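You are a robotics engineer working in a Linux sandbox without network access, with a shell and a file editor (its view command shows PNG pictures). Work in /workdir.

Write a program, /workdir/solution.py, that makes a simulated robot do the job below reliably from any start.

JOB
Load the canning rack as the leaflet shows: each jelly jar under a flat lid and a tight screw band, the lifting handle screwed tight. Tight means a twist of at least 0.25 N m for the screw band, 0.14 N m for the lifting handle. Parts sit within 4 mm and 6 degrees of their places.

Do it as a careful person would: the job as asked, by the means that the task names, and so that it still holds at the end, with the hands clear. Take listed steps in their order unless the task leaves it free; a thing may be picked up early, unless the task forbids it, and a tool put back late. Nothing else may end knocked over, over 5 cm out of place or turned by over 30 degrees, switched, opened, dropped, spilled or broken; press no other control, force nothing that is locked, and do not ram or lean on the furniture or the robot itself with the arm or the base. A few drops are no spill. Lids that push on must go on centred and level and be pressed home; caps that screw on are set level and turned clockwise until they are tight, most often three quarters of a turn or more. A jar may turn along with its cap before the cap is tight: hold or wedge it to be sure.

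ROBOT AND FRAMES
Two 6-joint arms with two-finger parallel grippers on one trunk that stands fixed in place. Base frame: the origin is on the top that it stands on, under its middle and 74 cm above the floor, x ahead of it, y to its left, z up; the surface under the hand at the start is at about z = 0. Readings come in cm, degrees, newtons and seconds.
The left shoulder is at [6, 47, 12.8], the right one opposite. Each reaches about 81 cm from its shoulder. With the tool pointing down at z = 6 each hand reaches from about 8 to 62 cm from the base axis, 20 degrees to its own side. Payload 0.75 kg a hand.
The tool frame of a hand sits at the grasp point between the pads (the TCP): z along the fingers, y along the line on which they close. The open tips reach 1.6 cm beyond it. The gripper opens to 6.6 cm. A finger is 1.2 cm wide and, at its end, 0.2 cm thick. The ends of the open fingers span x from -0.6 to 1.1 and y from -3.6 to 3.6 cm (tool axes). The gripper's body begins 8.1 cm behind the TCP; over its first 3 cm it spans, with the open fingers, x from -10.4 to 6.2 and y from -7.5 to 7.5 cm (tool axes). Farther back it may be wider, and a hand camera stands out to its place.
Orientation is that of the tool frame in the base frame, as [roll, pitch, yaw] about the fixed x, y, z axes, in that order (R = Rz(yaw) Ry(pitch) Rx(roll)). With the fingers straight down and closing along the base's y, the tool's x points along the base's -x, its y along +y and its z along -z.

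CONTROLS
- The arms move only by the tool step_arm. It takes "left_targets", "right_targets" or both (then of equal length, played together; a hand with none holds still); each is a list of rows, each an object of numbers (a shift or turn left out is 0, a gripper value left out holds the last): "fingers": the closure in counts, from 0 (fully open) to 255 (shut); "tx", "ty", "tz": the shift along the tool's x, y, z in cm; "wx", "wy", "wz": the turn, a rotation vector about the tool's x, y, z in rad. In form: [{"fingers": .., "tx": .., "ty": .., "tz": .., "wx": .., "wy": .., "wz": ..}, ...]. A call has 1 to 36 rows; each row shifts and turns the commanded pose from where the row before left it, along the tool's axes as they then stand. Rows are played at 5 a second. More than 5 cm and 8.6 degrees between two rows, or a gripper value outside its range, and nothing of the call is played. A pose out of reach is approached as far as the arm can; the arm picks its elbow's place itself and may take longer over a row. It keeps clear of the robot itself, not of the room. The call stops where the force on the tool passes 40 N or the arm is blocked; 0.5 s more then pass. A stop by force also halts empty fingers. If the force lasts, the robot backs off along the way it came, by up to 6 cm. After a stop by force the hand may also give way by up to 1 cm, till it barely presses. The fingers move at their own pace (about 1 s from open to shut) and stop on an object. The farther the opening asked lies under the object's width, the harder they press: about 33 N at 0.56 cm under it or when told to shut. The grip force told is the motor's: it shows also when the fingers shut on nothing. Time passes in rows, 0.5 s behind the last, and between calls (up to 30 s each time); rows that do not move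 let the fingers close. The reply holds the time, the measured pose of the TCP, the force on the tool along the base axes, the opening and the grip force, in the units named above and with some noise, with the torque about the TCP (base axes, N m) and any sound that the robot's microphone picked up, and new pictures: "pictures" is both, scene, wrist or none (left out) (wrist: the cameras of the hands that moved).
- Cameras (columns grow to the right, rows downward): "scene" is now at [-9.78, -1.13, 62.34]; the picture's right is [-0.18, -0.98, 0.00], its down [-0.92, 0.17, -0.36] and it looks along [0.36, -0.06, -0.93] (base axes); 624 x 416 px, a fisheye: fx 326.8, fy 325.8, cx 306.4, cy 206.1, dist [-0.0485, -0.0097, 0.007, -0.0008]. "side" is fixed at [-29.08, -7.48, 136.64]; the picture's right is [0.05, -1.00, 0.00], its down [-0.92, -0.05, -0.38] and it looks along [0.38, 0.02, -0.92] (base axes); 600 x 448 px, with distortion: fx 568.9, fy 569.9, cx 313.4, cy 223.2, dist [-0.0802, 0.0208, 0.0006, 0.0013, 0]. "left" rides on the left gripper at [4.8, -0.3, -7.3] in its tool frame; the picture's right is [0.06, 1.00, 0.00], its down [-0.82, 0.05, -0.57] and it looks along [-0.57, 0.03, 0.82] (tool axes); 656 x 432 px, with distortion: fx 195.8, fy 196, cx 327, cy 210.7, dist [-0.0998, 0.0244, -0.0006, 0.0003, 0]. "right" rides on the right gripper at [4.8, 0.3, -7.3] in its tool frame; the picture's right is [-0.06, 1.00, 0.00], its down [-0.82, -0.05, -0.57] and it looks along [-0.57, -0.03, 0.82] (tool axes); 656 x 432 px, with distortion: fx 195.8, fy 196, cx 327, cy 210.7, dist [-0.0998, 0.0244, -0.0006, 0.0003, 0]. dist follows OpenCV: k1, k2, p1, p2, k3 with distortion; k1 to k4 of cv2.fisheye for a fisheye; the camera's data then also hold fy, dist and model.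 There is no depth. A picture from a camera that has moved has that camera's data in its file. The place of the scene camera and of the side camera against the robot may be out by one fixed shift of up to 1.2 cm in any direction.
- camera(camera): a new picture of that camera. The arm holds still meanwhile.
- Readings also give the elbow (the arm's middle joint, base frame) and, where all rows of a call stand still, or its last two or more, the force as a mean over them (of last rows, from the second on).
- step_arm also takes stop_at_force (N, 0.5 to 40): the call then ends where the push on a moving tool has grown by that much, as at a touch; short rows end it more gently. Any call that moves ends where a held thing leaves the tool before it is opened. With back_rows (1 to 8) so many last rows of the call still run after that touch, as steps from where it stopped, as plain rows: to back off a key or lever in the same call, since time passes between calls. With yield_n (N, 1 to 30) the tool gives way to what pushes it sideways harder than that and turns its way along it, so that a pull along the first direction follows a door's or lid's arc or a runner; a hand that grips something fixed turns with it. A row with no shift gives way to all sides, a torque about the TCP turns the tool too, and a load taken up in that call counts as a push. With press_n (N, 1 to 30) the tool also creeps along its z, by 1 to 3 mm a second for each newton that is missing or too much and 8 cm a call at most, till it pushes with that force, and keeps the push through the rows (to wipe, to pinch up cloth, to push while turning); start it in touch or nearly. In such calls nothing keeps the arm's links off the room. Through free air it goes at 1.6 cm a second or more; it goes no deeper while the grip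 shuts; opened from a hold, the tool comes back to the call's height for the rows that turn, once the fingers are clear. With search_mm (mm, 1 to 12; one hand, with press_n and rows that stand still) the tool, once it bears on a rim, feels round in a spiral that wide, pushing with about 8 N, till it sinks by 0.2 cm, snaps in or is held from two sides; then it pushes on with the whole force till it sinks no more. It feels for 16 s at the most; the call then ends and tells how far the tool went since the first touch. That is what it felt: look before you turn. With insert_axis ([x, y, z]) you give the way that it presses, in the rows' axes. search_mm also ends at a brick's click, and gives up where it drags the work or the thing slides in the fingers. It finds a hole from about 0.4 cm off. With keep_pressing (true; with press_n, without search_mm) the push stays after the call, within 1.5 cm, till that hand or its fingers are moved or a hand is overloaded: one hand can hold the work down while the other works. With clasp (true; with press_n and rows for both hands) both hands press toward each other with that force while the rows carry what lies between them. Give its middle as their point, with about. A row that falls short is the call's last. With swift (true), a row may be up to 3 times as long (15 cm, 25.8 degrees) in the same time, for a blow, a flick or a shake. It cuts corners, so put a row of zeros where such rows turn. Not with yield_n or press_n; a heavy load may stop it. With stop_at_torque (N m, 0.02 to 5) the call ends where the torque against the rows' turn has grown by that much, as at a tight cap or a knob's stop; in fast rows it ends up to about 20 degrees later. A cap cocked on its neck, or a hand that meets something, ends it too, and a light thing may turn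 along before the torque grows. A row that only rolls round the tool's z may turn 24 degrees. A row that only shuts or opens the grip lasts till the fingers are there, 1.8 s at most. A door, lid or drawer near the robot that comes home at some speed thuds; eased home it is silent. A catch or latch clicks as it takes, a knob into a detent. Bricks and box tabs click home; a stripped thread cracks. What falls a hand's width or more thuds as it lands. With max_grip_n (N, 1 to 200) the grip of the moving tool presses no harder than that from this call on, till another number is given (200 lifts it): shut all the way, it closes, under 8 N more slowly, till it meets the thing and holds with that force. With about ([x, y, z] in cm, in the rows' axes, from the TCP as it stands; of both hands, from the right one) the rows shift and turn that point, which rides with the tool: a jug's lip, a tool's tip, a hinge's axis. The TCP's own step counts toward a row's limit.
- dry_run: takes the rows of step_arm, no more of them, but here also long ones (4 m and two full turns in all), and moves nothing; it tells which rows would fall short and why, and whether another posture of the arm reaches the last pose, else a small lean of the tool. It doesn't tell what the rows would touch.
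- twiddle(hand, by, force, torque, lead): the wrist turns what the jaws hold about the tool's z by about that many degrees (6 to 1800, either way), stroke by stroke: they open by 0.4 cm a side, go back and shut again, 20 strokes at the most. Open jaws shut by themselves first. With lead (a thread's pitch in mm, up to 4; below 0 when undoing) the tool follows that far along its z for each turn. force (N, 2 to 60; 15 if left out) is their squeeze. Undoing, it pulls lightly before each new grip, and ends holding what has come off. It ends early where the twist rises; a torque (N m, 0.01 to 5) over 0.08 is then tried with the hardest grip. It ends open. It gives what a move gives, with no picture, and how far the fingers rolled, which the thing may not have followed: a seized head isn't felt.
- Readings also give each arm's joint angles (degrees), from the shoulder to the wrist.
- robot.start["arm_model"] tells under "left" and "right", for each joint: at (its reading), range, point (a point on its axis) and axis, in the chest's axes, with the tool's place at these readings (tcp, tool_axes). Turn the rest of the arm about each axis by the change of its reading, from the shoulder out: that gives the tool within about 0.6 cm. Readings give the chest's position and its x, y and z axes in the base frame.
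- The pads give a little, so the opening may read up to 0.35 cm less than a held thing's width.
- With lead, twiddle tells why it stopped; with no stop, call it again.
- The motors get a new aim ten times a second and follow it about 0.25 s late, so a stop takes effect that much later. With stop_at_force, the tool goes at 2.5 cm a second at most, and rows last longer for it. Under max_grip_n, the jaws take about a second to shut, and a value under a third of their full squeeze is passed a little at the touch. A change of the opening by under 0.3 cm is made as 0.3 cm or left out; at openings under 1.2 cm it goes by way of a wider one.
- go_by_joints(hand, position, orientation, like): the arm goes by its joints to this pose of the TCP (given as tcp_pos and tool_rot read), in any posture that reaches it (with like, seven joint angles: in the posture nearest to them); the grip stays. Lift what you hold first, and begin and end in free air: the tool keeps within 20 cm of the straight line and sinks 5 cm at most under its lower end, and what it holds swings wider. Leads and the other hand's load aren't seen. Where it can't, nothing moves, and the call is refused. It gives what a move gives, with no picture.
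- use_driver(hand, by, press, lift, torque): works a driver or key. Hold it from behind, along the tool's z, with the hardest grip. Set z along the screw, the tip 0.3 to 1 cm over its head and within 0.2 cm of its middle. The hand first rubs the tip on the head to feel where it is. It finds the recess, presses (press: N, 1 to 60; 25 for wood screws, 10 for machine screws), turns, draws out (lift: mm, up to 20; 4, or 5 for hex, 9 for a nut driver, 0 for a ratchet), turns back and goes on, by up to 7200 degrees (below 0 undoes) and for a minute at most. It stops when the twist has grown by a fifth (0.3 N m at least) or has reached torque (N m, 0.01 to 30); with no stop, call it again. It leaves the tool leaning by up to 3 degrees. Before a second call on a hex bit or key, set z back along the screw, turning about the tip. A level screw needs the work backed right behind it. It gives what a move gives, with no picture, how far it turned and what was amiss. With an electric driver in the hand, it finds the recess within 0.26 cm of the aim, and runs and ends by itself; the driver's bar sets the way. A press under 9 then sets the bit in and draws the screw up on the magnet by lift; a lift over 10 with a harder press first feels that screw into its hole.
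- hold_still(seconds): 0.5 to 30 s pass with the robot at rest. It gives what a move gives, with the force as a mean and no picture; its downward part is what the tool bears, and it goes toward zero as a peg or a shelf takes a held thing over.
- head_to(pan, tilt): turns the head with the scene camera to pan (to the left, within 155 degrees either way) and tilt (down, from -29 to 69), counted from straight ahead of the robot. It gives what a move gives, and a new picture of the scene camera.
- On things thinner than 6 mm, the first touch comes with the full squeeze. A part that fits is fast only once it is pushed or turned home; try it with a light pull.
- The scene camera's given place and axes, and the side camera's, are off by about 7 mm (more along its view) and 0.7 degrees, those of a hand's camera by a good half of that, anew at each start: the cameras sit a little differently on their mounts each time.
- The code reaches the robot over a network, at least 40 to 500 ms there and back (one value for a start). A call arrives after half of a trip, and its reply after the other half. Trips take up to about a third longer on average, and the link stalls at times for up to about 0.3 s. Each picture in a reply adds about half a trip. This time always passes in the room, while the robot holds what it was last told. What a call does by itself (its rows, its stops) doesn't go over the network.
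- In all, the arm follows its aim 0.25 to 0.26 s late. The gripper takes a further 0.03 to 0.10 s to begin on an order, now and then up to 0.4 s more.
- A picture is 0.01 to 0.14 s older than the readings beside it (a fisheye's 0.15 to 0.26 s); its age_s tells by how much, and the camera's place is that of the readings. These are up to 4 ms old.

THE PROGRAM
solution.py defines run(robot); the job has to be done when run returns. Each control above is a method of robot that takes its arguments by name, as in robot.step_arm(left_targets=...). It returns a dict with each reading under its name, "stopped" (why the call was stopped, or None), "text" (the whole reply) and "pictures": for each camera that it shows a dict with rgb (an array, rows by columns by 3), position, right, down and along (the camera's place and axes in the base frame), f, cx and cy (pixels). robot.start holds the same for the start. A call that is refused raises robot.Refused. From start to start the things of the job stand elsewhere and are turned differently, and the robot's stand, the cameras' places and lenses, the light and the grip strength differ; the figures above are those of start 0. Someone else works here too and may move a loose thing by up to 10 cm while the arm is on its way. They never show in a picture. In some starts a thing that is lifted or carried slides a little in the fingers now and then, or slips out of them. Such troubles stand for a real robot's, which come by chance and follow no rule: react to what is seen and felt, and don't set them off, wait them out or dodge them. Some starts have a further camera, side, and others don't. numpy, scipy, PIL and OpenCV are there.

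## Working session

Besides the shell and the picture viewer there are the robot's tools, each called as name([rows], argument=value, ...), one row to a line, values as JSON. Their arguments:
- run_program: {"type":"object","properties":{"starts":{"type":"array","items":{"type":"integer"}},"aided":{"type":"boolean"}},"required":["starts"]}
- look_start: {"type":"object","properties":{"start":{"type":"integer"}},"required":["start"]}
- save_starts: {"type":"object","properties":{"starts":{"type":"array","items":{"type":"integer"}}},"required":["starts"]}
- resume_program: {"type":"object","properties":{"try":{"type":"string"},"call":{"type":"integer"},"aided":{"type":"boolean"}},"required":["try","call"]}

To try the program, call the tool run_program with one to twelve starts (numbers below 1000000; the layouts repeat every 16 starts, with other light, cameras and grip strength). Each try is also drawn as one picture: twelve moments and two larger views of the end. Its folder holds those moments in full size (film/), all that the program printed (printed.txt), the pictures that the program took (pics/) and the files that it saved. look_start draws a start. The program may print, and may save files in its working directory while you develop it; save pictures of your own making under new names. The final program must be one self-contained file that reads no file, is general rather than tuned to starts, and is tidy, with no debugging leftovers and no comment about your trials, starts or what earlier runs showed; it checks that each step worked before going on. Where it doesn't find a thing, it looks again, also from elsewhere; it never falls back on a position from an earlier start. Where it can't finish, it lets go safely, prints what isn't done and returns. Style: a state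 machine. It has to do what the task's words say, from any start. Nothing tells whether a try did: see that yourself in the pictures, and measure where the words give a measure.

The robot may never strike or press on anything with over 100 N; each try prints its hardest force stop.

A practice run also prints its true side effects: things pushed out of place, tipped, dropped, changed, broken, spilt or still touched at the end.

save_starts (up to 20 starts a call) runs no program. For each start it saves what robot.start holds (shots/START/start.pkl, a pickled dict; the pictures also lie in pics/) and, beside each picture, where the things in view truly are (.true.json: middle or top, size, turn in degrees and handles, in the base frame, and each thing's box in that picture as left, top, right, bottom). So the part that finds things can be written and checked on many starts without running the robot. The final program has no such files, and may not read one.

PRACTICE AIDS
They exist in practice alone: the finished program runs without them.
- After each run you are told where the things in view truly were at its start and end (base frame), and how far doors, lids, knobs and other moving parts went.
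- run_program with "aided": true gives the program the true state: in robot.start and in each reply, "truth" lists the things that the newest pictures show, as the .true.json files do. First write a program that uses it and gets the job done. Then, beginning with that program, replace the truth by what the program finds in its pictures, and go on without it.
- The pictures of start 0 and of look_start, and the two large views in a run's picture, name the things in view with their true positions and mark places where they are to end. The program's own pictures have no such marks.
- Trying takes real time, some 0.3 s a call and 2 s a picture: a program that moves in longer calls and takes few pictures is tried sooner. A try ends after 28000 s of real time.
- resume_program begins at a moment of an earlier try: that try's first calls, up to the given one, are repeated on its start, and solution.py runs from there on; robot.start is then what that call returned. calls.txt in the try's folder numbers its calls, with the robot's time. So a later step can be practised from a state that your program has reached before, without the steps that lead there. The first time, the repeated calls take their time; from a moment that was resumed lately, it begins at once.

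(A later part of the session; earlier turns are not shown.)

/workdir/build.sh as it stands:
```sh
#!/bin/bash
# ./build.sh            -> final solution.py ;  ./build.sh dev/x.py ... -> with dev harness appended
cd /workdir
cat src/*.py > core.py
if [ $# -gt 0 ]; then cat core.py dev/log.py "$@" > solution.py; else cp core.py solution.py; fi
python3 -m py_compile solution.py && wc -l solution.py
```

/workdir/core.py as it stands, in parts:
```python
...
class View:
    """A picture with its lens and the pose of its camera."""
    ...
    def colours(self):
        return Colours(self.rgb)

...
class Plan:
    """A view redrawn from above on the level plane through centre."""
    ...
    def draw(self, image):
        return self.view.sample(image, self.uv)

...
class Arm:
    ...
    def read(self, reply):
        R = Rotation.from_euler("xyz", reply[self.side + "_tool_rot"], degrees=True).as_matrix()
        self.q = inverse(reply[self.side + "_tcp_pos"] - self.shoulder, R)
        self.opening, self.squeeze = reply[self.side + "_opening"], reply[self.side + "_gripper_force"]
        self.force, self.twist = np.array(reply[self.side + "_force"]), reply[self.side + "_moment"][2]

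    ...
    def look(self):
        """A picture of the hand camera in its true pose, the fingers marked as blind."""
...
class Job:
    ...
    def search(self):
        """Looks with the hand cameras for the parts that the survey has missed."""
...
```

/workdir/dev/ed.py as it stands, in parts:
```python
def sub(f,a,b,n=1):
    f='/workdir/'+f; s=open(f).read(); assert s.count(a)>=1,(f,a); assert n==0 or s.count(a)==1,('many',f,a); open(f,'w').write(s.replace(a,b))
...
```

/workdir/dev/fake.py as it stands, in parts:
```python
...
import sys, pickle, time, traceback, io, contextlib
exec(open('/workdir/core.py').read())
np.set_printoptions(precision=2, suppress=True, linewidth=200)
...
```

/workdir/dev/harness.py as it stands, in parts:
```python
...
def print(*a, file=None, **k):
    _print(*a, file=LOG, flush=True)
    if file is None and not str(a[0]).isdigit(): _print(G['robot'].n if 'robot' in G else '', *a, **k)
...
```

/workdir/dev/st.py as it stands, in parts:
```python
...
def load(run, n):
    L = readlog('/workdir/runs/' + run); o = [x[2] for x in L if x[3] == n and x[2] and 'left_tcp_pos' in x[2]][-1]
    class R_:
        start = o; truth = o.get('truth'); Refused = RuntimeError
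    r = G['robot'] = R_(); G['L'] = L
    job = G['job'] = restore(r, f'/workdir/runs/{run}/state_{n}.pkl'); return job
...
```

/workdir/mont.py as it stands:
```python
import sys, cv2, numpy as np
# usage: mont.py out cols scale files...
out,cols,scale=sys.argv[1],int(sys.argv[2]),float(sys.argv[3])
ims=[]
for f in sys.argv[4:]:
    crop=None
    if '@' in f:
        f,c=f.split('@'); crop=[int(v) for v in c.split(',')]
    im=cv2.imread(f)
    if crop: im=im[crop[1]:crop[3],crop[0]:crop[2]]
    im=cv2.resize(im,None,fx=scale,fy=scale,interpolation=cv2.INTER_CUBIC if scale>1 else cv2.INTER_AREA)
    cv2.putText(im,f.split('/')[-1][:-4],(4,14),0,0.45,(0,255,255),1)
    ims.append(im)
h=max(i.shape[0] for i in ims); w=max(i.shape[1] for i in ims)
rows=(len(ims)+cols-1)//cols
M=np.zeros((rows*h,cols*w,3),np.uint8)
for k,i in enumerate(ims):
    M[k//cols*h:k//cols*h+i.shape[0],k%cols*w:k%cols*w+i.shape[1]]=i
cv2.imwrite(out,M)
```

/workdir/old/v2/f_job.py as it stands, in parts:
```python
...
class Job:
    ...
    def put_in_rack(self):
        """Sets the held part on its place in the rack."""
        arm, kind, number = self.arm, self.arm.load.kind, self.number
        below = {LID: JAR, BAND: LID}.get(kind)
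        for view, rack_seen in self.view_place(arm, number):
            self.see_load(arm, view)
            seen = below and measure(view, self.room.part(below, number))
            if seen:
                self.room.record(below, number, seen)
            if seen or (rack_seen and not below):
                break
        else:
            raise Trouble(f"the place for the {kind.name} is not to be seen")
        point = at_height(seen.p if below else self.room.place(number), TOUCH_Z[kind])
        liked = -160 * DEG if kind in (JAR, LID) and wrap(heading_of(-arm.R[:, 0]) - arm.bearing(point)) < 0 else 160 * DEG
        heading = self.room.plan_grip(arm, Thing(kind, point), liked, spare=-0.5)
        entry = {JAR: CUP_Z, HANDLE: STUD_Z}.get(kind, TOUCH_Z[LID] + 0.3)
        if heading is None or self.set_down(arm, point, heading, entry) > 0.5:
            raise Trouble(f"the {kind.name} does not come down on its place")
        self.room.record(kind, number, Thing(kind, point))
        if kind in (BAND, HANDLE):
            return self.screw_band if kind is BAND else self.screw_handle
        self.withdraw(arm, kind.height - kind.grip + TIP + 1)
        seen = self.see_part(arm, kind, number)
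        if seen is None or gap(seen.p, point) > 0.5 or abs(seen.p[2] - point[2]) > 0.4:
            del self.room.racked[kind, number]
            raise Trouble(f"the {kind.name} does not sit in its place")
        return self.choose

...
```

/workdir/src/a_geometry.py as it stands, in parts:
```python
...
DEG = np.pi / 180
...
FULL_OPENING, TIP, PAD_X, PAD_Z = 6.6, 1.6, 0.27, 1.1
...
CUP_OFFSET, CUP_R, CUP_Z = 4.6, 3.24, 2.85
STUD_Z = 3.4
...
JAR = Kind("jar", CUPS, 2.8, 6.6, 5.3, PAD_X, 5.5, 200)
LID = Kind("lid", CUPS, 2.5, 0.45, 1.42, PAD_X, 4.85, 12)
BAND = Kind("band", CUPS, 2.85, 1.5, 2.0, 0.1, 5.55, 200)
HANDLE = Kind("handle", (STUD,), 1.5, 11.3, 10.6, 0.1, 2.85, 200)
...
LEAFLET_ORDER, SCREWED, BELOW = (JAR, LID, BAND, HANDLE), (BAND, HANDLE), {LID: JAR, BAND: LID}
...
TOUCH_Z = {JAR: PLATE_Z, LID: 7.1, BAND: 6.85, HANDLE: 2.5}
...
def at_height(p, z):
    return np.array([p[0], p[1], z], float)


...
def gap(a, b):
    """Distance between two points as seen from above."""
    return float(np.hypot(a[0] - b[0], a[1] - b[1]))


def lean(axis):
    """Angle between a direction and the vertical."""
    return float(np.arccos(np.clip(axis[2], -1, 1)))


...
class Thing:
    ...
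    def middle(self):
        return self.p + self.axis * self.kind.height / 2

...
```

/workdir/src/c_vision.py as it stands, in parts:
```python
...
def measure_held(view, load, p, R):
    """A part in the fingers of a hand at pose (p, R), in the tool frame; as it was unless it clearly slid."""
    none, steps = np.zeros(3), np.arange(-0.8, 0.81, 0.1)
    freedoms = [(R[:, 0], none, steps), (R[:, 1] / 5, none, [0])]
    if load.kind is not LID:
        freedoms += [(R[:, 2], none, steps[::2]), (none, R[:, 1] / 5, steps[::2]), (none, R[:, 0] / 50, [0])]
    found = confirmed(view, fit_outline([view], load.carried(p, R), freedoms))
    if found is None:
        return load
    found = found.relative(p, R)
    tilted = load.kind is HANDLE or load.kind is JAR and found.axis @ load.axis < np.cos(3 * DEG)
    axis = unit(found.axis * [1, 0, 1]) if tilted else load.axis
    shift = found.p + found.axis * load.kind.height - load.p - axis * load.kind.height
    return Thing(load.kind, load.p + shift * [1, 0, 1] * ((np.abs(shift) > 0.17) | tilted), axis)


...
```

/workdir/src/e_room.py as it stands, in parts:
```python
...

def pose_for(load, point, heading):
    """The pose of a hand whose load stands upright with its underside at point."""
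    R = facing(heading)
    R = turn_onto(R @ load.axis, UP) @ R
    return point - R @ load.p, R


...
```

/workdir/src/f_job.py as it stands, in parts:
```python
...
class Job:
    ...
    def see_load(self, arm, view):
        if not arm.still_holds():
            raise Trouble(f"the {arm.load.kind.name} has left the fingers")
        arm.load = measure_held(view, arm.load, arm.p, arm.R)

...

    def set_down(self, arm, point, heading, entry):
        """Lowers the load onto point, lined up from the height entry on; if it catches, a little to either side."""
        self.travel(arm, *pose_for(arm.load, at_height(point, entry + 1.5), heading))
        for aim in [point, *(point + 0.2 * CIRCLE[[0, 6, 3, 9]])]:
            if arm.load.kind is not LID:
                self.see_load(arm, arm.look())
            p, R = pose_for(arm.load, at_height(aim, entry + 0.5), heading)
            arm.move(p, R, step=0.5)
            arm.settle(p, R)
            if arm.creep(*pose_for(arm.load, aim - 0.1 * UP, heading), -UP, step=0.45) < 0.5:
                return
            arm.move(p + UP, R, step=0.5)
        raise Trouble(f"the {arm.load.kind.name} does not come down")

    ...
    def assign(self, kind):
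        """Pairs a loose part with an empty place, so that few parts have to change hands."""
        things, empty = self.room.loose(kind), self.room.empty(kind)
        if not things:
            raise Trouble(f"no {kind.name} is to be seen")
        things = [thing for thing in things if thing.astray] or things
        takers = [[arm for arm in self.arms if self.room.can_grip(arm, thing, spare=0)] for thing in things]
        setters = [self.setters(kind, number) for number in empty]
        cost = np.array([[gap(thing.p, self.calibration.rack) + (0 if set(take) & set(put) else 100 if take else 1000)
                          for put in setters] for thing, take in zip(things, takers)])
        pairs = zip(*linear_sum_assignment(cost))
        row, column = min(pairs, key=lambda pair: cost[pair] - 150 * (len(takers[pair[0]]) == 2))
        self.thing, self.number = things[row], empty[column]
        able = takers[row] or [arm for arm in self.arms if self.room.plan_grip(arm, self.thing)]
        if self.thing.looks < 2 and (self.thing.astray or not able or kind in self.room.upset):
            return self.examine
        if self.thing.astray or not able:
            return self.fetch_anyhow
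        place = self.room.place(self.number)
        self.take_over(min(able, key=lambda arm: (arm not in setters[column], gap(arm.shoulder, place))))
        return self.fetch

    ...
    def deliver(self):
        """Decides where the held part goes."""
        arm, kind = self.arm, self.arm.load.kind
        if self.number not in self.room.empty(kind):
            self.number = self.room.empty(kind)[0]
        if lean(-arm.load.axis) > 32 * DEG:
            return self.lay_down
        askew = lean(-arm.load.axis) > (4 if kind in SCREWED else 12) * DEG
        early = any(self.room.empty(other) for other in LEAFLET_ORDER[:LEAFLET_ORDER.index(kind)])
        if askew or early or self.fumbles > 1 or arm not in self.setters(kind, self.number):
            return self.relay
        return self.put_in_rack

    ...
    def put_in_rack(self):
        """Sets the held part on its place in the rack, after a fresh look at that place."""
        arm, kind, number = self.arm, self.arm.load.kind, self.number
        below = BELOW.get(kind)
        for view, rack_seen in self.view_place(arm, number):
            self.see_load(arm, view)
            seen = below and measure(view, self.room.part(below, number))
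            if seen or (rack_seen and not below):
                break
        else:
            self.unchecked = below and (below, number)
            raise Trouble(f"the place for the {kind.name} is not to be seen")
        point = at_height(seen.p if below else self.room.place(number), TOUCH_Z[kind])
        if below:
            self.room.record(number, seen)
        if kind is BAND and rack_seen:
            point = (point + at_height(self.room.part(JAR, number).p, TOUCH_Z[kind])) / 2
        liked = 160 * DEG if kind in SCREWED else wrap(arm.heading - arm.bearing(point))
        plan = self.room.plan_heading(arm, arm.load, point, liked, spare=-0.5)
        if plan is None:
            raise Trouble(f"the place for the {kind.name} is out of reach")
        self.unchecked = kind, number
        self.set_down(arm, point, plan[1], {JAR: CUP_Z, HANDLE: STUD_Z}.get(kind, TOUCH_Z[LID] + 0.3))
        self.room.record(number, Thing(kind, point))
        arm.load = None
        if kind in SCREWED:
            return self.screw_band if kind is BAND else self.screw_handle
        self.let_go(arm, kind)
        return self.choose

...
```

View /tmp/m.png

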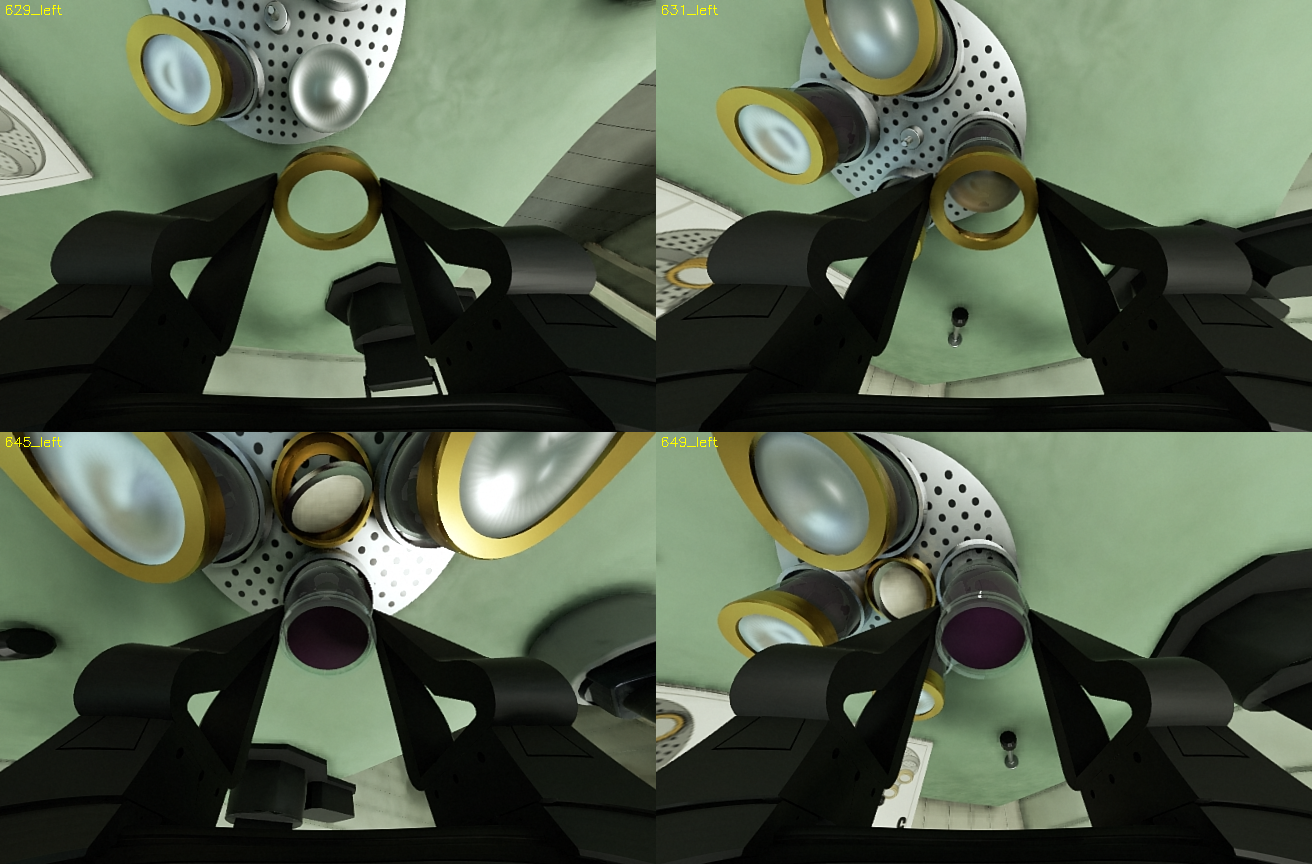

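```bash
cd /workdir; python3 - <<'EOF'
import re,numpy as np
rows=[]
for l in open('/tmp/h3.txt'):
    m=re.search(r'(\S+) (\S+) (\S+) (\S+) score (\S+) (\S+) p \[(.*?)\] tilt (\S+) was (\S+) world (\S+) true (\S+)',l)
    if not m or m.group(4)!='put_in_rack': continue
    p=np.array(m.group(7).split(),float); t=float(m.group(8))
    rows.append((p[0]+0.75*np.sin(np.radians(t)),p[2],t,m.group(1),m.group(2),m.group(3),m.group(11)))
x=np.array([r[0] for r in rows]); z=np.array([r[1] for r in rows])
print(len(x),np.percentile(x,[0,2,5,10,25,50,75,90,98,100]).round(2)); print('z',np.percentile(z,[0,2,5,10,25,50,75,90,98,100]).round(2))
for side in ('left','right'):
  for tag in ('view_place','set_down'):
    print(side,tag,np.percentile([r[0] for r in rows if side in r[4] and r[5]==tag],[0,5,25,50,75,95,100]).round(2))
for r in sorted(rows)[:22]: print('%.2f z %.2f tilt %.1f'%r[:3],r[3:])
for r in sorted(rows)[-6:]: print('%.2f z %.2f tilt %.1f'%r[:3],r[3:])
EOF
python3 /tmp/h2.py; ls runs/029_start313/pics | sed -n '/^6[0-3]/p' | grep png | tr '\n' ' '
```

```text
262 [-0.37 -0.21 -0.14 -0.08 -0.01  0.05  0.12  0.17  0.24  0.33]
z [1.36 1.58 1.75 1.83 1.93 2.02 2.08 2.14 2.26 2.63]
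left view_place [-0.37 -0.18 -0.05  0.02  0.07  0.2   0.32]
left set_down [-0.23 -0.15 -0.05  0.02  0.08  0.19  0.33]
right view_place [-0.28 -0.06  0.01  0.07  0.12  0.19  0.25]
right set_down [-0.28 -0.07  0.01  0.07  0.13  0.2   0.24]
-0.37 z 2.37 tilt 7.2 ('024_start200', '811_left.png', 'view_place', '1')
-0.28 z 2.02 tilt 1.6 ('024_start203', '420_right.png', 'view_place', '1')
-0.28 z 2.02 tilt 1.8 ('024_start203', '422_right.png', 'set_down', '1')
-0.26 z 1.84 tilt 3.4 ('024_start208', '739_left.png', 'view_place', '1')
-0.23 z 1.81 tilt 1.1 ('025_start214', '665_left.png', 'set_down', '0')
-0.21 z 1.83 tilt 2.0 ('025_start214', '663_left.png', 'view_place', '0')
-0.21 z 1.54 tilt 0.3 ('027_start303', '624_left.png', 'set_down', '1')
-0.18 z 2.06 tilt 3.1 ('024_start206', '602_left.png', 'view_place', '0')
-0.17 z 1.52 tilt 1.4 ('025_start217', '637_left.png', 'view_place', '1')
-0.16 z 1.47 tilt 0.7 ('025_start217', '639_left.png', 'set_down', '1')
-0.15 z 2.02 tilt 1.5 ('024_start200', '813_left.png', 'set_down', '1')
-0.15 z 2.17 tilt 1.1 ('024_start201', '643_left.png', 'set_down', '2')
-0.15 z 2.21 tilt 1.9 ('024_start201', '641_left.png', 'view_place', '2')
-0.14 z 1.89 tilt 0.5 ('024_start201', '565_left.png', 'set_down', '0')
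-0.14 z 1.95 tilt 1.3 ('024_start206', '604_left.png', 'set_down', '1')
-0.14 z 1.89 tilt 1.5 ('024_start201', '563_left.png', 'view_place', '1')
-0.13 z 1.61 tilt 0.3 ('024_start208', '741_left.png', 'set_down', '1')
-0.13 z 2.08 tilt 1.1 ('022_start105', '541_left.png', 'view_place', '0')
-0.12 z 1.86 tilt 1.7 ('024_start209', '503_left.png', 'set_down', '1')
-0.12 z 2.12 tilt 1.8 ('024_start203', '623_right.png', 'view_place', '1')
-0.11 z 2.07 tilt 1.4 ('024_start203', '626_right.png', 'set_down', '1')
-0.10 z 1.89 tilt 1.3 ('025_start213', '565_left.png', 'set_down', '1')
0.24 z 1.91 tilt 0.1 ('024_start204', '493_right.png', 'set_down', '0')
0.25 z 1.89 tilt 0.4 ('024_start204', '491_right.png', 'view_place', '0')
0.28 z 2.14 tilt -7.0 ('022_start115', '636_left.png', 'set_down', '8')
0.32 z 2.09 tilt -1.9 ('022_start115', '633_left.png', 'view_place', '3')
0.32 z 2.18 tilt 0.8 ('025_start214', '585_left.png', 'view_place', '2')
0.33 z 2.09 tilt -0.3 ('025_start214', '587_left.png', 'set_down', '0')
703
Counter({('spot_again', 'fetch', None): 259, ('calibrate', 'calibrate', None): 64, ('view_place', 'put_in_rack', None): 59, ('view_place', 'tighten_band', None): 33, ('view_place', 'put_in_rack', 'jar'): 31, ('set_down', 'put_in_rack', 'jar'): 31, ('view_place', 'put_in_rack', 'lid'): 28, ('set_down', 'put_in_rack', 'lid'): 28, ('view_place', 'put_in_rack', 'band'): 28, ('set_down', 'put_in_rack', 'band'): 28, ('view_place', 'screw_band', None): 28, ('scene', None, None): 27, ('spot_again', 'stand_handle', None): 18, ('set_down', 'relay', 'lid'): 14, ('set_down', 'relay', 'band'): 11, ('set_down', 'relay', 'jar'): 7, ('view_place', 'put_in_rack', 'handle'): 4, ('set_down', 'put_in_rack', 'handle'): 4, ('view_place', 'screw_handle', None): 1})
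[{'name': 'canning rack', 'centre': [34.2, -10.3, 1.7], 'size': [20.2, 20.2, 3.4], 'yaw': 90.0, 'tilt': 0, 'foot_top_z': [0.0, 3.4]}, {'name': 'homemade jelly jar', 'centre': [25.3, 15.4, 3.3], 'size': [5.6, 5.6, 6.6], 'yaw': 119.0, 'tilt': 0, 'foot_top_z': [0.0, 6.6]}, {'name': 'flat lid', 'centre': [29.6, -25.5, 1.7], 'size': [5.0, 5.0, 0.5], 'yaw': -88.0, 'tilt': 0, 'foot_top_z': [1.5, 1.9]}]
['canning rack', 'homemade jelly jar', 'flat lid', 'homemade jelly jar', 'flat lid', 'homemade jelly jar', 'flat lid', 'homemade jelly jar', 'flat lid', 'screw band', 'screw band', 'screw band', 'screw band', 'lifting handle', 'lid board', 'leaflet']
400_left.png score 1.00 p [-0.41  0.02  2.51] top [-0.4   0.04  1.01] tilt 0.4 cam [31.89 15.29 20.72]
402_left.png score 0.97 p [-0.39  0.01  2.48] top [-0.4   0.03  0.98] tilt -0.2 cam [29.24 11.85 18.48]
456_right.png score 1.00 p [0.65 0.23 2.07] top [0.65 0.24 0.57] tilt 0.0 cam [23.78  5.44 20.63]
458_right.png score 0.99 p [0.65 0.22 2.08] top [0.66 0.26 0.58] tilt 0.2 cam [27.26  8.32 19.7 ]
516_right.png score 1.00 p [0.54 0.23 2.25] top [0.53 0.23 0.75] tilt -0.1 cam [ 14.15 -13.59  11.42]
545_left.png score 1.00 p [-0.53  0.04  2.79] top [-0.5   0.05  1.29] tilt 1.2 cam [31.95  6.72 21.07]
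547_left.png score 0.99 p [-0.53  0.03  2.8 ] top [-0.5   0.04  1.3 ] tilt 0.9 cam [29.53  2.87 19.07]
601_right.png score 1.00 p [0.53 0.22 2.2 ] top [0.52 0.23 0.7 ] tilt -0.4 cam [ 14.7  -13.72  11.55]
629_left.png score 1.00 p [-0.84  0.03  2.4 ] top [-0.71  0.04  0.91] tilt 5.1 cam [22.73 15.21 21.05]
631_left.png score 0.99 p [-0.83  0.02  2.37] top [-0.7   0.05  0.88] tilt 4.7 cam [20.29 10.91 18.78]
601_right.png 618_left.png 620_left.png 629_left.png 631_left.png 
```

```bash
cd /workdir; cat dev/ed.py; python3 - <<'EOF'
exec(open('/workdir/dev/ed.py').read())
sub('src/c_vision.py','''    tilted = load.kind is HANDLE or load.kind is JAR and found.axis @ load.axis < np.cos(3 * DEG)
''','''    tilted = load.kind is HANDLE or found.axis @ load.axis < np.cos((3 if load.kind is JAR else 4) * DEG)
''')
sub('src/e_room.py','''def pose_for(load, point, heading):''','''def ill_held(load):
    """Whether a load has to be gripped anew: it is askew, or it is a band that the edges of the pads may squeeze out."""
    askew = lean(-load.axis) > (4 if load.kind in SCREWED else 12) * DEG
    return askew or (load.kind is BAND and abs(load.middle[0] - PAD_X) > 0.47)


def pose_for(load, point, heading):''')
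sub('src/f_job.py','''    def set_down(self, arm, point, heading, entry):
        """Lowers the load onto point, lined up from the height entry on; if it catches, a little to either side."""
''','''    def set_down(self, arm, point, heading, entry, wary=False):
        """Lowers the load onto point, lined up from the height entry on; if it catches, a little to either side.

        Tells whether it is down: a wary hand keeps a load that it sees to be ill held.
        """
''')
sub('src/f_job.py','''                self.see_load(arm, arm.look())
            p, R = pose_for(arm.load, at_height(aim, entry + 0.5), heading)
''','''                self.see_load(arm, arm.look())
            if wary and ill_held(arm.load):
                return False
            p, R = pose_for(arm.load, at_height(aim, entry + 0.5), heading)
''')
sub('src/f_job.py','''step=0.45) < 0.5:
                return
''','''step=0.45) < 0.5:
                return True
''')
sub('src/f_job.py','''        askew = lean(-arm.load.axis) > (4 if kind in SCREWED else 12) * DEG
''','')
sub('src/f_job.py','if askew or early or','if ill_held(arm.load) or early or')
sub('src/f_job.py','''        self.set_down(arm, point, plan[1], {JAR: CUP_Z, HANDLE: STUD_Z}.get(kind, TOUCH_Z[LID] + 0.3))
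''','''        entry = {JAR: CUP_Z, HANDLE: STUD_Z}.get(kind, TOUCH_Z[LID] + 0.3)
        if not self.set_down(arm, point, plan[1], entry, wary=kind is BAND):
            self.unchecked = below, number
            return self.choose
''')
sub('src/f_job.py','''        cost = np.array([[gap(thing.p, self.calibration.rack) + (0 if set(take) & set(put) else 100 if take else 1000)
                          for put in setters] for thing, take in zip(things, takers)])
''','''        far = [gap(thing.p, self.calibration.rack) for thing in things]
        cost = np.array([[way if set(take) & set(put) else 0.99 * way + (100 if take else 1000) for put in setters]
                         for way, take in zip(far, takers)])
''')
EOF
./build.sh; ls runs/029_start312/pics | grep png | sed -n '/^\(3[5-9]\|4\|5\)/p' | tr '\n' ' '
```

```text
def sub(f,a,b,n=1):
    f='/workdir/'+f; s=open(f).read(); assert s.count(a)>=1,(f,a); assert n==0 or s.count(a)==1,('many',f,a); open(f,'w').write(s.replace(a,b))
def between(f,a,b,new):
    f='/workdir/'+f; s=open(f).read(); assert s.count(a)==1,(f,a,s.count(a)); i=s.index(a); j=s.index(b,i+1) if b else len(s); open(f,'w').write(s[:i]+new+s[j:])
2292 solution.py
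360_left.png 363_right.png 365_right.png 382_scene.png 384_right.png 386_right.png 388_right.png 390_right.png 392_right.png 394_right.png 397_right.png 400_right.png 402_right.png 405_right.png 407_right.png 409_right.png 416_right.png 437_scene.png 439_right.png 441_right.png 443_right.png 445_right.png 447_right.png 449_right.png 452_scene.png 454_right.png 456_right.png 458_right.png 461_right.png 463_right.png 465_right.png 467_right.png 469_right.png 471_right.png 474_right.png 476_right.png 478_right.png 481_scene.png 483_right.png 485_right.png 487_right.png 489_right.png 491_right.png 493_right.png 496_scene.png 498_right.png 500_right.png 503_right.png 505_right.png 507_right.png 509_right.png 511_right.png 513_right.png 515_right.png 517_right.png 520_right.png 522_right.png 525_scene.png 527_right.png 529_right.png 531_right.png 533_right.png 535_right.png 537_right.png 540_scene.png 542_right.png 544_right.png 546_right.png 549_right.png 551_right.png 553_right.png 555_right.png 557_right.png 559_right.png 561_right.png 563_right.png 566_right.png 569_scene.png 571_right.png 573_right.png 575_right.png 577_right.png 579_right.png 581_right.png 584_scene.png 586_right.png 589_right.png 591_right.png 594_right.png 596_right.png 598_right.png 
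```

```bash
cd /workdir; P=runs/029_start312/pics; python3 mont.py /tmp/m.png 3 0.72 $P/397_right.png $P/409_right.png $P/416_right.png $P/439_right.png $P/447_right.png $P/461_right.png $P/474_right.png $P/478_right.png $P/489_right.png $P/503_right.png $P/515_right.png $P/522_right.png
```

```text
(no output)
```

View /tmp/m.png

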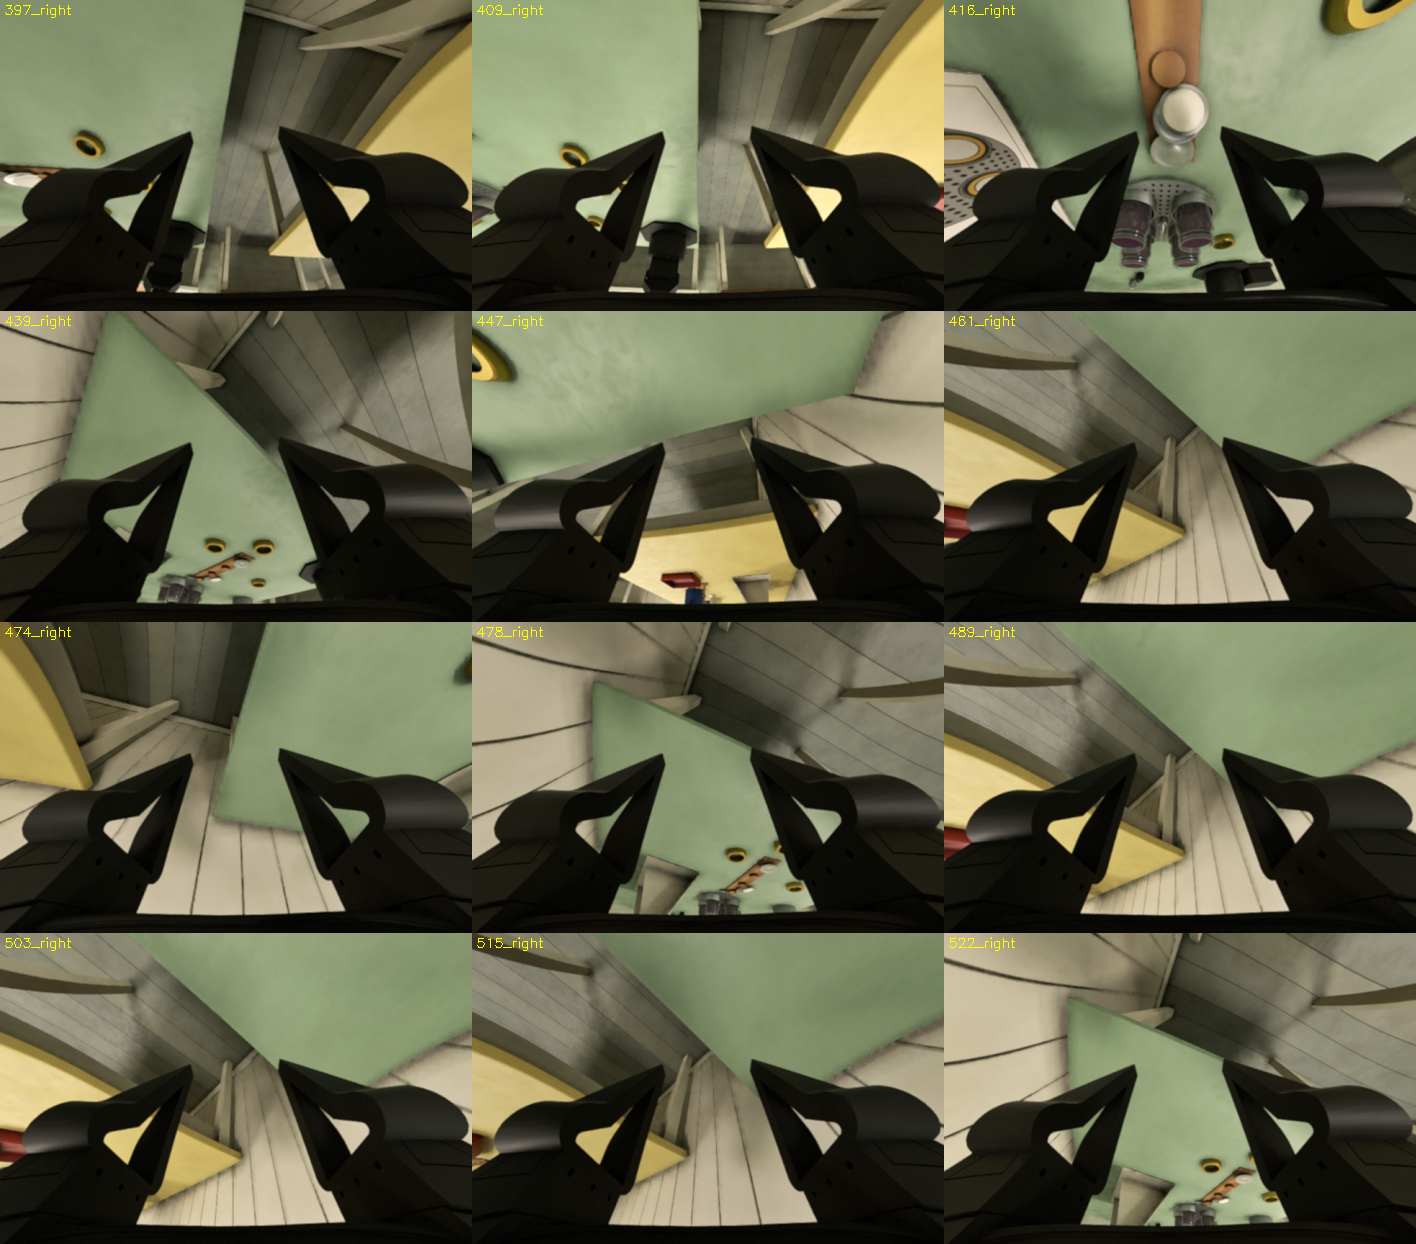

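```bash
cd /workdir; python3 - <<'EOF'
import json,glob,os,numpy as np
fs=sorted(glob.glob('runs/029_start312/pics/*.json'),key=lambda f:int(os.path.basename(f).split('_')[0]))
out=[];grp=[]
for f in fs:
    n=int(os.path.basename(f).split('_')[0])
    if n<355: continue
    j=json.load(open(f)); cam=f.split('_')[-1][:-5]
    if cam=='scene': out.append('\n%d SCENE'%n); continue
    p,a=np.array(j['position']),np.array(j['along']); 
    out.append('%d%s(%.0f,%.0f,%.0f)'%(n,cam[0],*p))
print(' '.join(out))
EOF
```

```text
360l(33,5,20) 363r(31,-26,18) 365r(29,-26,12) 
382 SCENE 384r(34,-7,24) 386r(34,-14,23) 388r(27,-18,23) 390r(20,-14,24) 392r(20,-6,24) 394r(27,-3,24) 397r(62,-59,23) 400r(55,-50,24) 402r(49,-51,23) 405r(46,-56,23) 407r(47,-55,23) 409r(60,-59,24) 416r(29,-14,14) 
437 SCENE 439r(64,-63,21) 441r(58,-66,21) 443r(52,-60,21) 445r(54,-53,22) 447r(61,-50,22) 449r(66,-56,22) 
452 SCENE 454r(60,-58,23) 456r(47,-55,24) 458r(46,-56,23) 461r(50,-54,24) 463r(55,-49,24) 465r(62,-58,24) 467r(65,-53,22) 469r(63,-50,22) 471r(56,-52,21) 474r(54,-60,21) 476r(59,-65,22) 478r(63,-63,22) 
481 SCENE 483r(58,-63,22) 485r(50,-65,21) 487r(45,-60,21) 489r(46,-52,22) 491r(54,-50,22) 493r(60,-56,22) 
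496 SCENE 498r(62,-58,24) 500r(55,-49,23) 503r(49,-54,23) 505r(46,-56,24) 507r(47,-54,23) 509r(61,-59,24) 511r(66,-53,22) 513r(62,-50,22) 515r(56,-53,22) 517r(54,-60,21) 520r(59,-65,22) 522r(63,-64,22) 
525 SCENE 527r(56,-63,22) 529r(49,-65,21) 531r(43,-60,21) 533r(45,-52,22) 535r(53,-50,22) 537r(58,-56,22) 
540 SCENE 542r(61,-59,24) 544r(48,-55,24) 546r(46,-56,23) 549r(50,-54,23) 551r(55,-49,24) 553r(63,-58,24) 555r(66,-55,22) 557r(61,-50,21) 559r(54,-52,22) 561r(52,-60,21) 563r(57,-65,22) 566r(64,-63,23) 
569 SCENE 571r(57,-63,22) 573r(49,-65,21) 575r(44,-59,21) 577r(46,-52,22) 579r(54,-50,22) 581r(59,-56,22) 
584 SCENE 586r(60,-58,24) 589r(48,-61,23) 591r(46,-56,23) 594r(49,-54,23) 596r(54,-49,24) 598r(62,-58,24) 600r(50,-49,24) 602r(46,-50,24) 604r(58,-51,22) 606r(55,-49,22) 608r(51,-50,22) 610r(49,-53,22) 
614 SCENE 
615 SCENE 617r(61,-58,24) 619r(48,-55,24) 621r(46,-56,23) 624r(50,-54,24) 626r(55,-49,24) 628r(63,-58,24) 630r(66,-55,23) 632r(61,-50,22) 634r(54,-52,21) 636r(52,-60,21) 638r(58,-65,22) 640r(64,-63,22) 
644 SCENE 646r(58,-63,22) 648r(50,-65,21) 650r(45,-60,21) 652r(46,-52,22) 654r(54,-50,22) 656r(60,-56,22) 
659 SCENE 661r(61,-59,24) 663r(47,-55,24) 665r(46,-56,23) 668r(49,-54,24) 670r(54,-49,24) 672r(62,-58,24) 674r(66,-55,23) 676r(61,-50,22) 678r(54,-52,22) 680r(52,-60,21) 682r(57,-65,21) 684r(64,-63,22) 
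687 SCENE 689r(56,-63,22) 691r(48,-65,21) 693r(43,-59,21) 695r(45,-52,22) 697r(53,-50,22) 699r(58,-56,22) 
702 SCENE 704r(62,-58,24) 706r(55,-49,23) 709r(50,-54,23) 711r(46,-56,23) 713r(48,-55,23) 715r(61,-59,24) 717r(65,-53,22) 719r(63,-50,22) 721r(57,-53,21) 723r(55,-60,22) 725r(60,-65,22) 727r(62,-64,22) 
730 SCENE 732r(57,-63,22) 734r(50,-65,21) 736r(44,-60,21) 738r(46,-52,22) 740r(54,-50,22) 742r(59,-56,22) 
745 SCENE 747r(63,-58,24) 749r(55,-49,23) 752r(50,-54,23) 754r(47,-56,23) 756r(48,-55,23) 758r(61,-59,24) 760r(66,-55,23) 762r(62,-50,22) 764r(54,-52,22) 766r(52,-60,22) 768r(58,-66,21) 770r(64,-63,22) 
773 SCENE 775r(56,-63,22) 777r(49,-65,21) 779r(43,-59,21) 781r(46,-52,22) 783r(53,-50,22) 785r(58,-56,22) 
788 SCENE 790r(51,-49,23) 792r(46,-50,23) 
795 SCENE 
796 SCENE 798r(61,-59,24) 800r(48,-55,23) 802r(47,-56,23) 805r(50,-54,23) 807r(55,-49,24) 809r(63,-58,24) 811r(66,-53,22) 813r(63,-50,22) 815r(56,-53,21) 817r(54,-60,21) 819r(59,-65,21) 821r(63,-64,22) 
824 SCENE 826r(62,-63,22) 828r(54,-65,21) 830r(49,-60,21) 832r(50,-52,22) 834r(58,-50,22) 836r(64,-56,22) 
839 SCENE 841r(62,-58,24) 843r(54,-49,23) 846r(49,-54,23) 848r(46,-56,23) 850r(47,-55,24) 852r(61,-59,24) 854r(66,-54,23) 856r(62,-50,22) 858r(55,-52,22) 860r(53,-60,21) 862r(59,-65,22) 864r(64,-63,21) 
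867 SCENE 869r(58,-63,23) 871r(51,-65,21) 873r(45,-60,21) 875r(47,-52,22) 877r(55,-50,22) 879r(60,-56,22) 
882 SCENE 884r(50,-49,24) 886r(46,-50,23) 889r(44,-53,24) 
891 SCENE 893r(60,-58,24) 896r(48,-61,23) 898r(46,-56,23) 901r(49,-54,23) 903r(54,-49,24) 905r(62,-58,24) 910r(59,-51,13) 
929 SCENE 931r(60,-59,24) 933r(47,-55,23) 935r(45,-56,23) 938r(48,-51,24) 940r(54,-50,24) 942r(62,-58,24) 944r(50,-50,24) 946r(46,-51,24) 
948 SCENE 950r(60,-59,24) 952r(47,-55,23) 954r(45,-56,23) 957r(48,-51,24) 959r(54,-49,24) 961r(61,-58,24) 963r(65,-56,22) 965r(60,-50,22) 967r(53,-53,22) 969r(51,-60,21) 971r(56,-66,21) 973r(64,-63,22) 
976 SCENE 978r(60,-59,24) 980r(47,-55,23) 982r(45,-56,23) 985r(48,-51,24) 987r(53,-49,24) 989r(61,-58,24) 991r(66,-55,23) 993r(61,-50,22) 995r(53,-53,22) 997r(52,-60,21) 999r(57,-66,22) 1001r(64,-63,22) 
1004 SCENE 1006r(60,-59,24) 1008r(46,-55,24) 1010r(45,-56,23) 1013r(48,-51,24) 1015r(54,-50,24) 1017r(61,-59,24) 1019r(66,-56,23) 1021r(60,-50,22) 1023r(53,-52,22) 1025r(51,-60,21) 1027r(57,-65,21) 1029r(64,-63,22) 
1032 SCENE 1034r(59,-59,24) 1036r(46,-55,24) 1038r(45,-56,23) 1041r(48,-51,24) 1043r(54,-50,24) 1045r(61,-59,24) 1047r(66,-56,22) 1049r(61,-50,21) 1051r(53,-53,22) 1053r(51,-60,22) 1055r(57,-66,22) 1057r(64,-63,22) 
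1060 SCENE 1062r(59,-59,24) 1064r(46,-55,24) 1066r(45,-56,23) 1068r(48,-51,24) 1070r(54,-49,24) 1072r(61,-58,24) 1078r(47,-57,11) 
1096 SCENE 1098r(64,-63,22) 1100r(59,-65,21) 1102r(54,-60,21) 1104r(55,-53,22) 1106r(63,-50,22) 1108r(66,-54,22)
```

```bash
cd /workdir; cat dev/rings.py | head -30; P=runs/029_start312/pics; python3 mont.py /tmp/m.png 2 1.0 $P/437_scene.png $P/910_right.png $P/1078_right.png $P/905_right.png
```

```text
exec(open('/workdir/dev/show.py').read())
def rings(pattern='021_*'):
    out=[]
    for d in sorted(glob.glob('/workdir/runs/'+pattern)):
        R=records(d); L=readlog(d); marks=[(name,k,n) for name,k,o,n in L if name in('ring','ring_end')]
        for (a,k,n0),(b,_,n1) in zip(marks[::2],marks[1::2]):
            rs=[r for r in R if n0<r['n']<=n1 and r['cam']!='scene']; sc=[r for r in R if r['n']<=n0 and r['cam']=='scene'][-1]
            before=[r for r in R if r['n']<sc['n']]
            now={}
            for r in [sc]+rs:
                for t in r['truth'] or []:
                    if t['name'] in NAMES: now[(t['name'],round(t['centre'][0]),round(t['centre'][1]))]=t
            kind=KIND[k['kind']]; old=[t for r in before for t in r['truth'] or [] if NAMES.get(t['name']) is kind]
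            T=[]
            for t in now.values():
                if all(np.linalg.norm(np.subtract(t['centre'],o['centre']))>0.8 or t['name']!=o['name'] for o in T): T.append(t)
            new=[t for t in T if NAMES[t['name']] is kind and not any(np.linalg.norm(np.subtract(t['centre'],o['centre']))<0.3 and abs(t['tilt']-o['tilt'])<3 for o in old)]
            if not any(NAMES[t['name']] is kind for t in T): print('no target',d,n0,kind.name); continue
            tgt=min(new or [t for t in T if NAMES[t['name']] is kind],key=lambda t:gap(t['centre'],k['point']))
            out.append(dict(run=d,n=n0,kind=kind,point=k['point'],recs=rs,scene=sc,truth=T,target=tgt,x=rs[0]['x'] if rs else None,scenery=k['scenery'],
                rack=[t for r in R for t in r['truth'] or [] if t['name']=='canning rack'][-1]))
    return out
if __name__=='__main__':
    for i,g in enumerate(rings()):
        t=g['target']; print(i,g['run'][-2:],g['kind'].name,len(g['recs']),'moved %.0f'%gap(t['centre'],g['point']),'r %.0f'%gap(t['centre'],g['rack']['centre']),'z',t['centre'][2],'tilt',t['tilt'],end=' | ' if i%2==0 else '\n')
def crop(v,c,half=4.6,size=200):
    uv=v.project(np.array(c,float)); r=int(np.clip(196*half/np.linalg.norm(c-v.p),25,110)); c=uv.astype(int); P=400
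    im=np.pad(v.rgb[...,::-1].astype(np.uint8),((P,P),(P,P),(0,0))); c=np.clip(c,-250,[900,680])
    return cv2.resize(im[c[1]+P-r:c[1]+P+r,c[0]+P-r:c[0]+P+r],(size,size),interpolation=cv2.INTER_CUBIC),(lambda pts:(v.project(pts)-c+r+0.5)*size/(2*r))
def sheet(G,ids,things=None,views=(0,2,4),cols=3,size=200):
```

View /tmp/m.png

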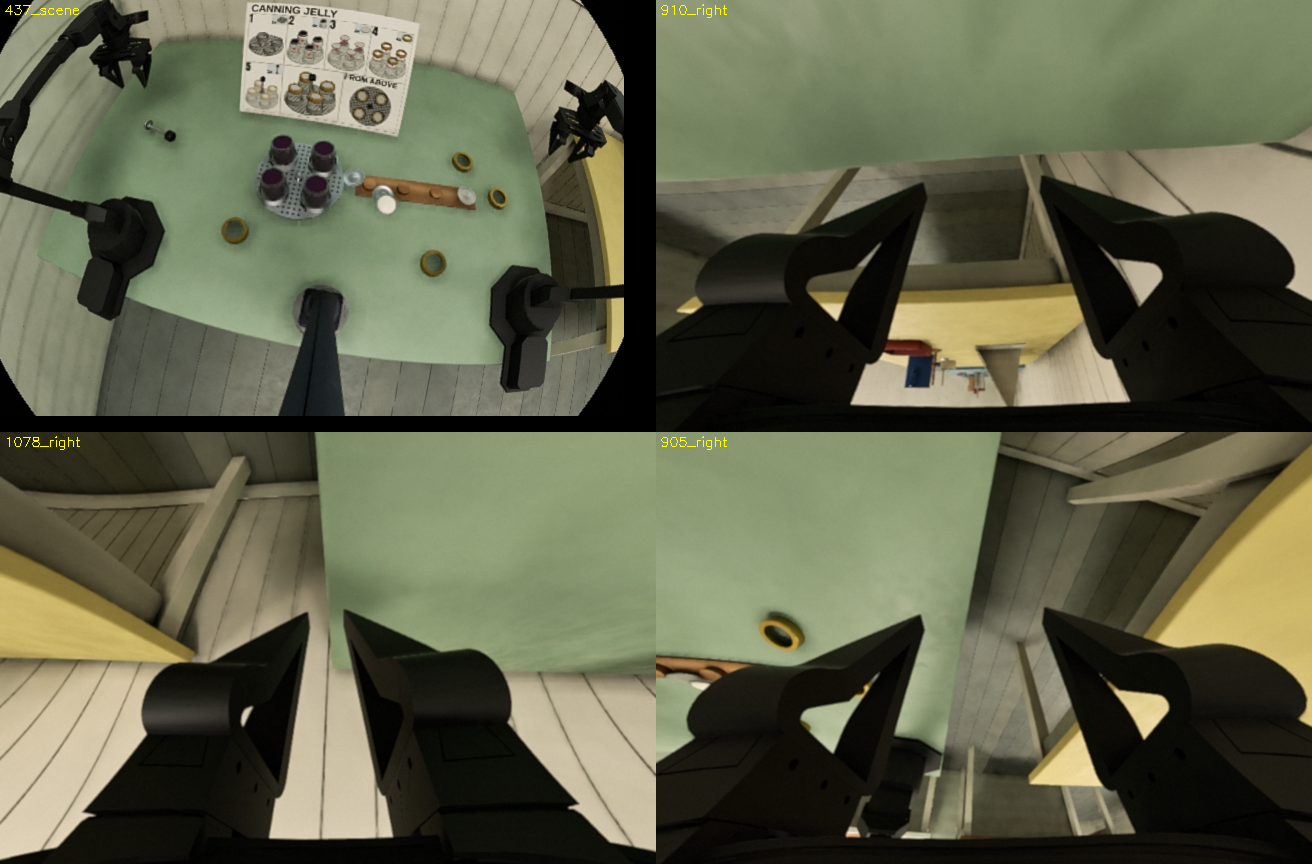

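```bash
cd /workdir; cat > /tmp/t1.py <<'EOF'
import sys,glob,json,os,re
exec(open('/workdir/core.py').read())
np.set_printoptions(precision=1,suppress=True,linewidth=200)
def find_top(view):
    plan = Plan(view, np.array([30, 0, 0.0]), np.array([50, 85]), 1.0)
    green = ndimage.binary_opening(plan.draw(view.colours.table) > 0.8, iterations=2)
    patches, _ = ndimage.label(green)
    top = patches == np.argmax(np.bincount(patches.ravel(), green.ravel()))
    return cv2.boxPoints(cv2.minAreaRect(plan.xy[top].astype(np.float32))), plan, top
ims=[]
for d in sorted(glob.glob('/workdir/runs/02[4679]_*')):
    fs=sorted([f for f in glob.glob(d+'/pics/*_scene.png') if not os.path.basename(f).startswith('000')],key=lambda f:int(os.path.basename(f).split('_')[0]))
    f=fs[0]; v=View(dict(json.load(open(f[:-4]+'.json')),rgb=cv2.imread(f)[...,::-1]))
    box,plan,top=find_top(v)
    print(d[-12:],box.min(axis=0),box.max(axis=0))
    im=plan.draw(v.rgb)[...,::-1].astype(np.uint8).copy(); im[top]=(im[top]*0.7+np.array([0,0,70])).astype(np.uint8)
    im=cv2.resize(im,None,fx=2,fy=2); cv2.polylines(im,[((box-plan.origin)[:,::-1]*2).astype(np.int32)],True,(255,0,0),1)
    im=im[::-1,::-1].copy(); cv2.putText(im,d[-3:],(3,15),0,0.5,(0,255,255),1); ims.append(im)
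while len(ims)%5: ims.append(ims[0]*0)
cv2.imwrite('/tmp/m.png',np.vstack([np.hstack(ims[i:i+5]) for i in range(0,len(ims),5)]))
EOF
python3 /tmp/t1.py
```

```text
024_start200 [ -6. -82.] [79. 84.]
024_start201 [ -8. -83.] [79. 84.]
024_start202 [ -6. -84.] [79. 84.]
024_start203 [ -6. -85.] [79. 75.]
024_start204 [-11. -85.] [79. 68.]
024_start205 [ -7. -85.] [79. 68.]
024_start206 [ -7. -71.] [79. 75.]
024_start207 [ -8. -85.] [79. 82.]
024_start208 [-10. -85.] [79. 83.]
024_start209 [ -7. -82.] [79. 81.]
024_start210 [-11. -85.] [79. 77.]
024_start211 [ -8. -85.] [79. 74.]
026_start300 [-11. -85.] [79. 66.]
026_start301 [ -8. -84.] [79. 72.]
026_start302 [ -9. -85.] [79. 78.]
026_start303 [ -8. -85.] [79. 77.]
026_start304 [ -8. -85.] [79. 78.]
026_start305 [ -8. -82.] [79. 79.]
026_start306 [ -6. -85.] [79. 67.]
026_start307 [ -8. -85.] [79. 73.]
027_start205 [ -7. -85.] [79. 71.]
027_start212 [ -8. -85.] [79. 70.]
027_start214 [ -6. -84.] [79. 83.]
027_start215 [ -9. -85.] [79. 79.]
027_start301 [ -8. -84.] [79. 72.]
027_start303 [ -8. -85.] [79. 77.]
029_start308 [ -9. -85.] [79. 69.]
029_start309 [ -6. -85.] [79. 75.]
029_start310 [ -7. -85.] [79. 83.]
029_start311 [ -7. -85.] [79. 73.]
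029_start312 [ -6. -83.] [79. 83.]
029_start313 [ -8. -84.] [79. 84.]
```

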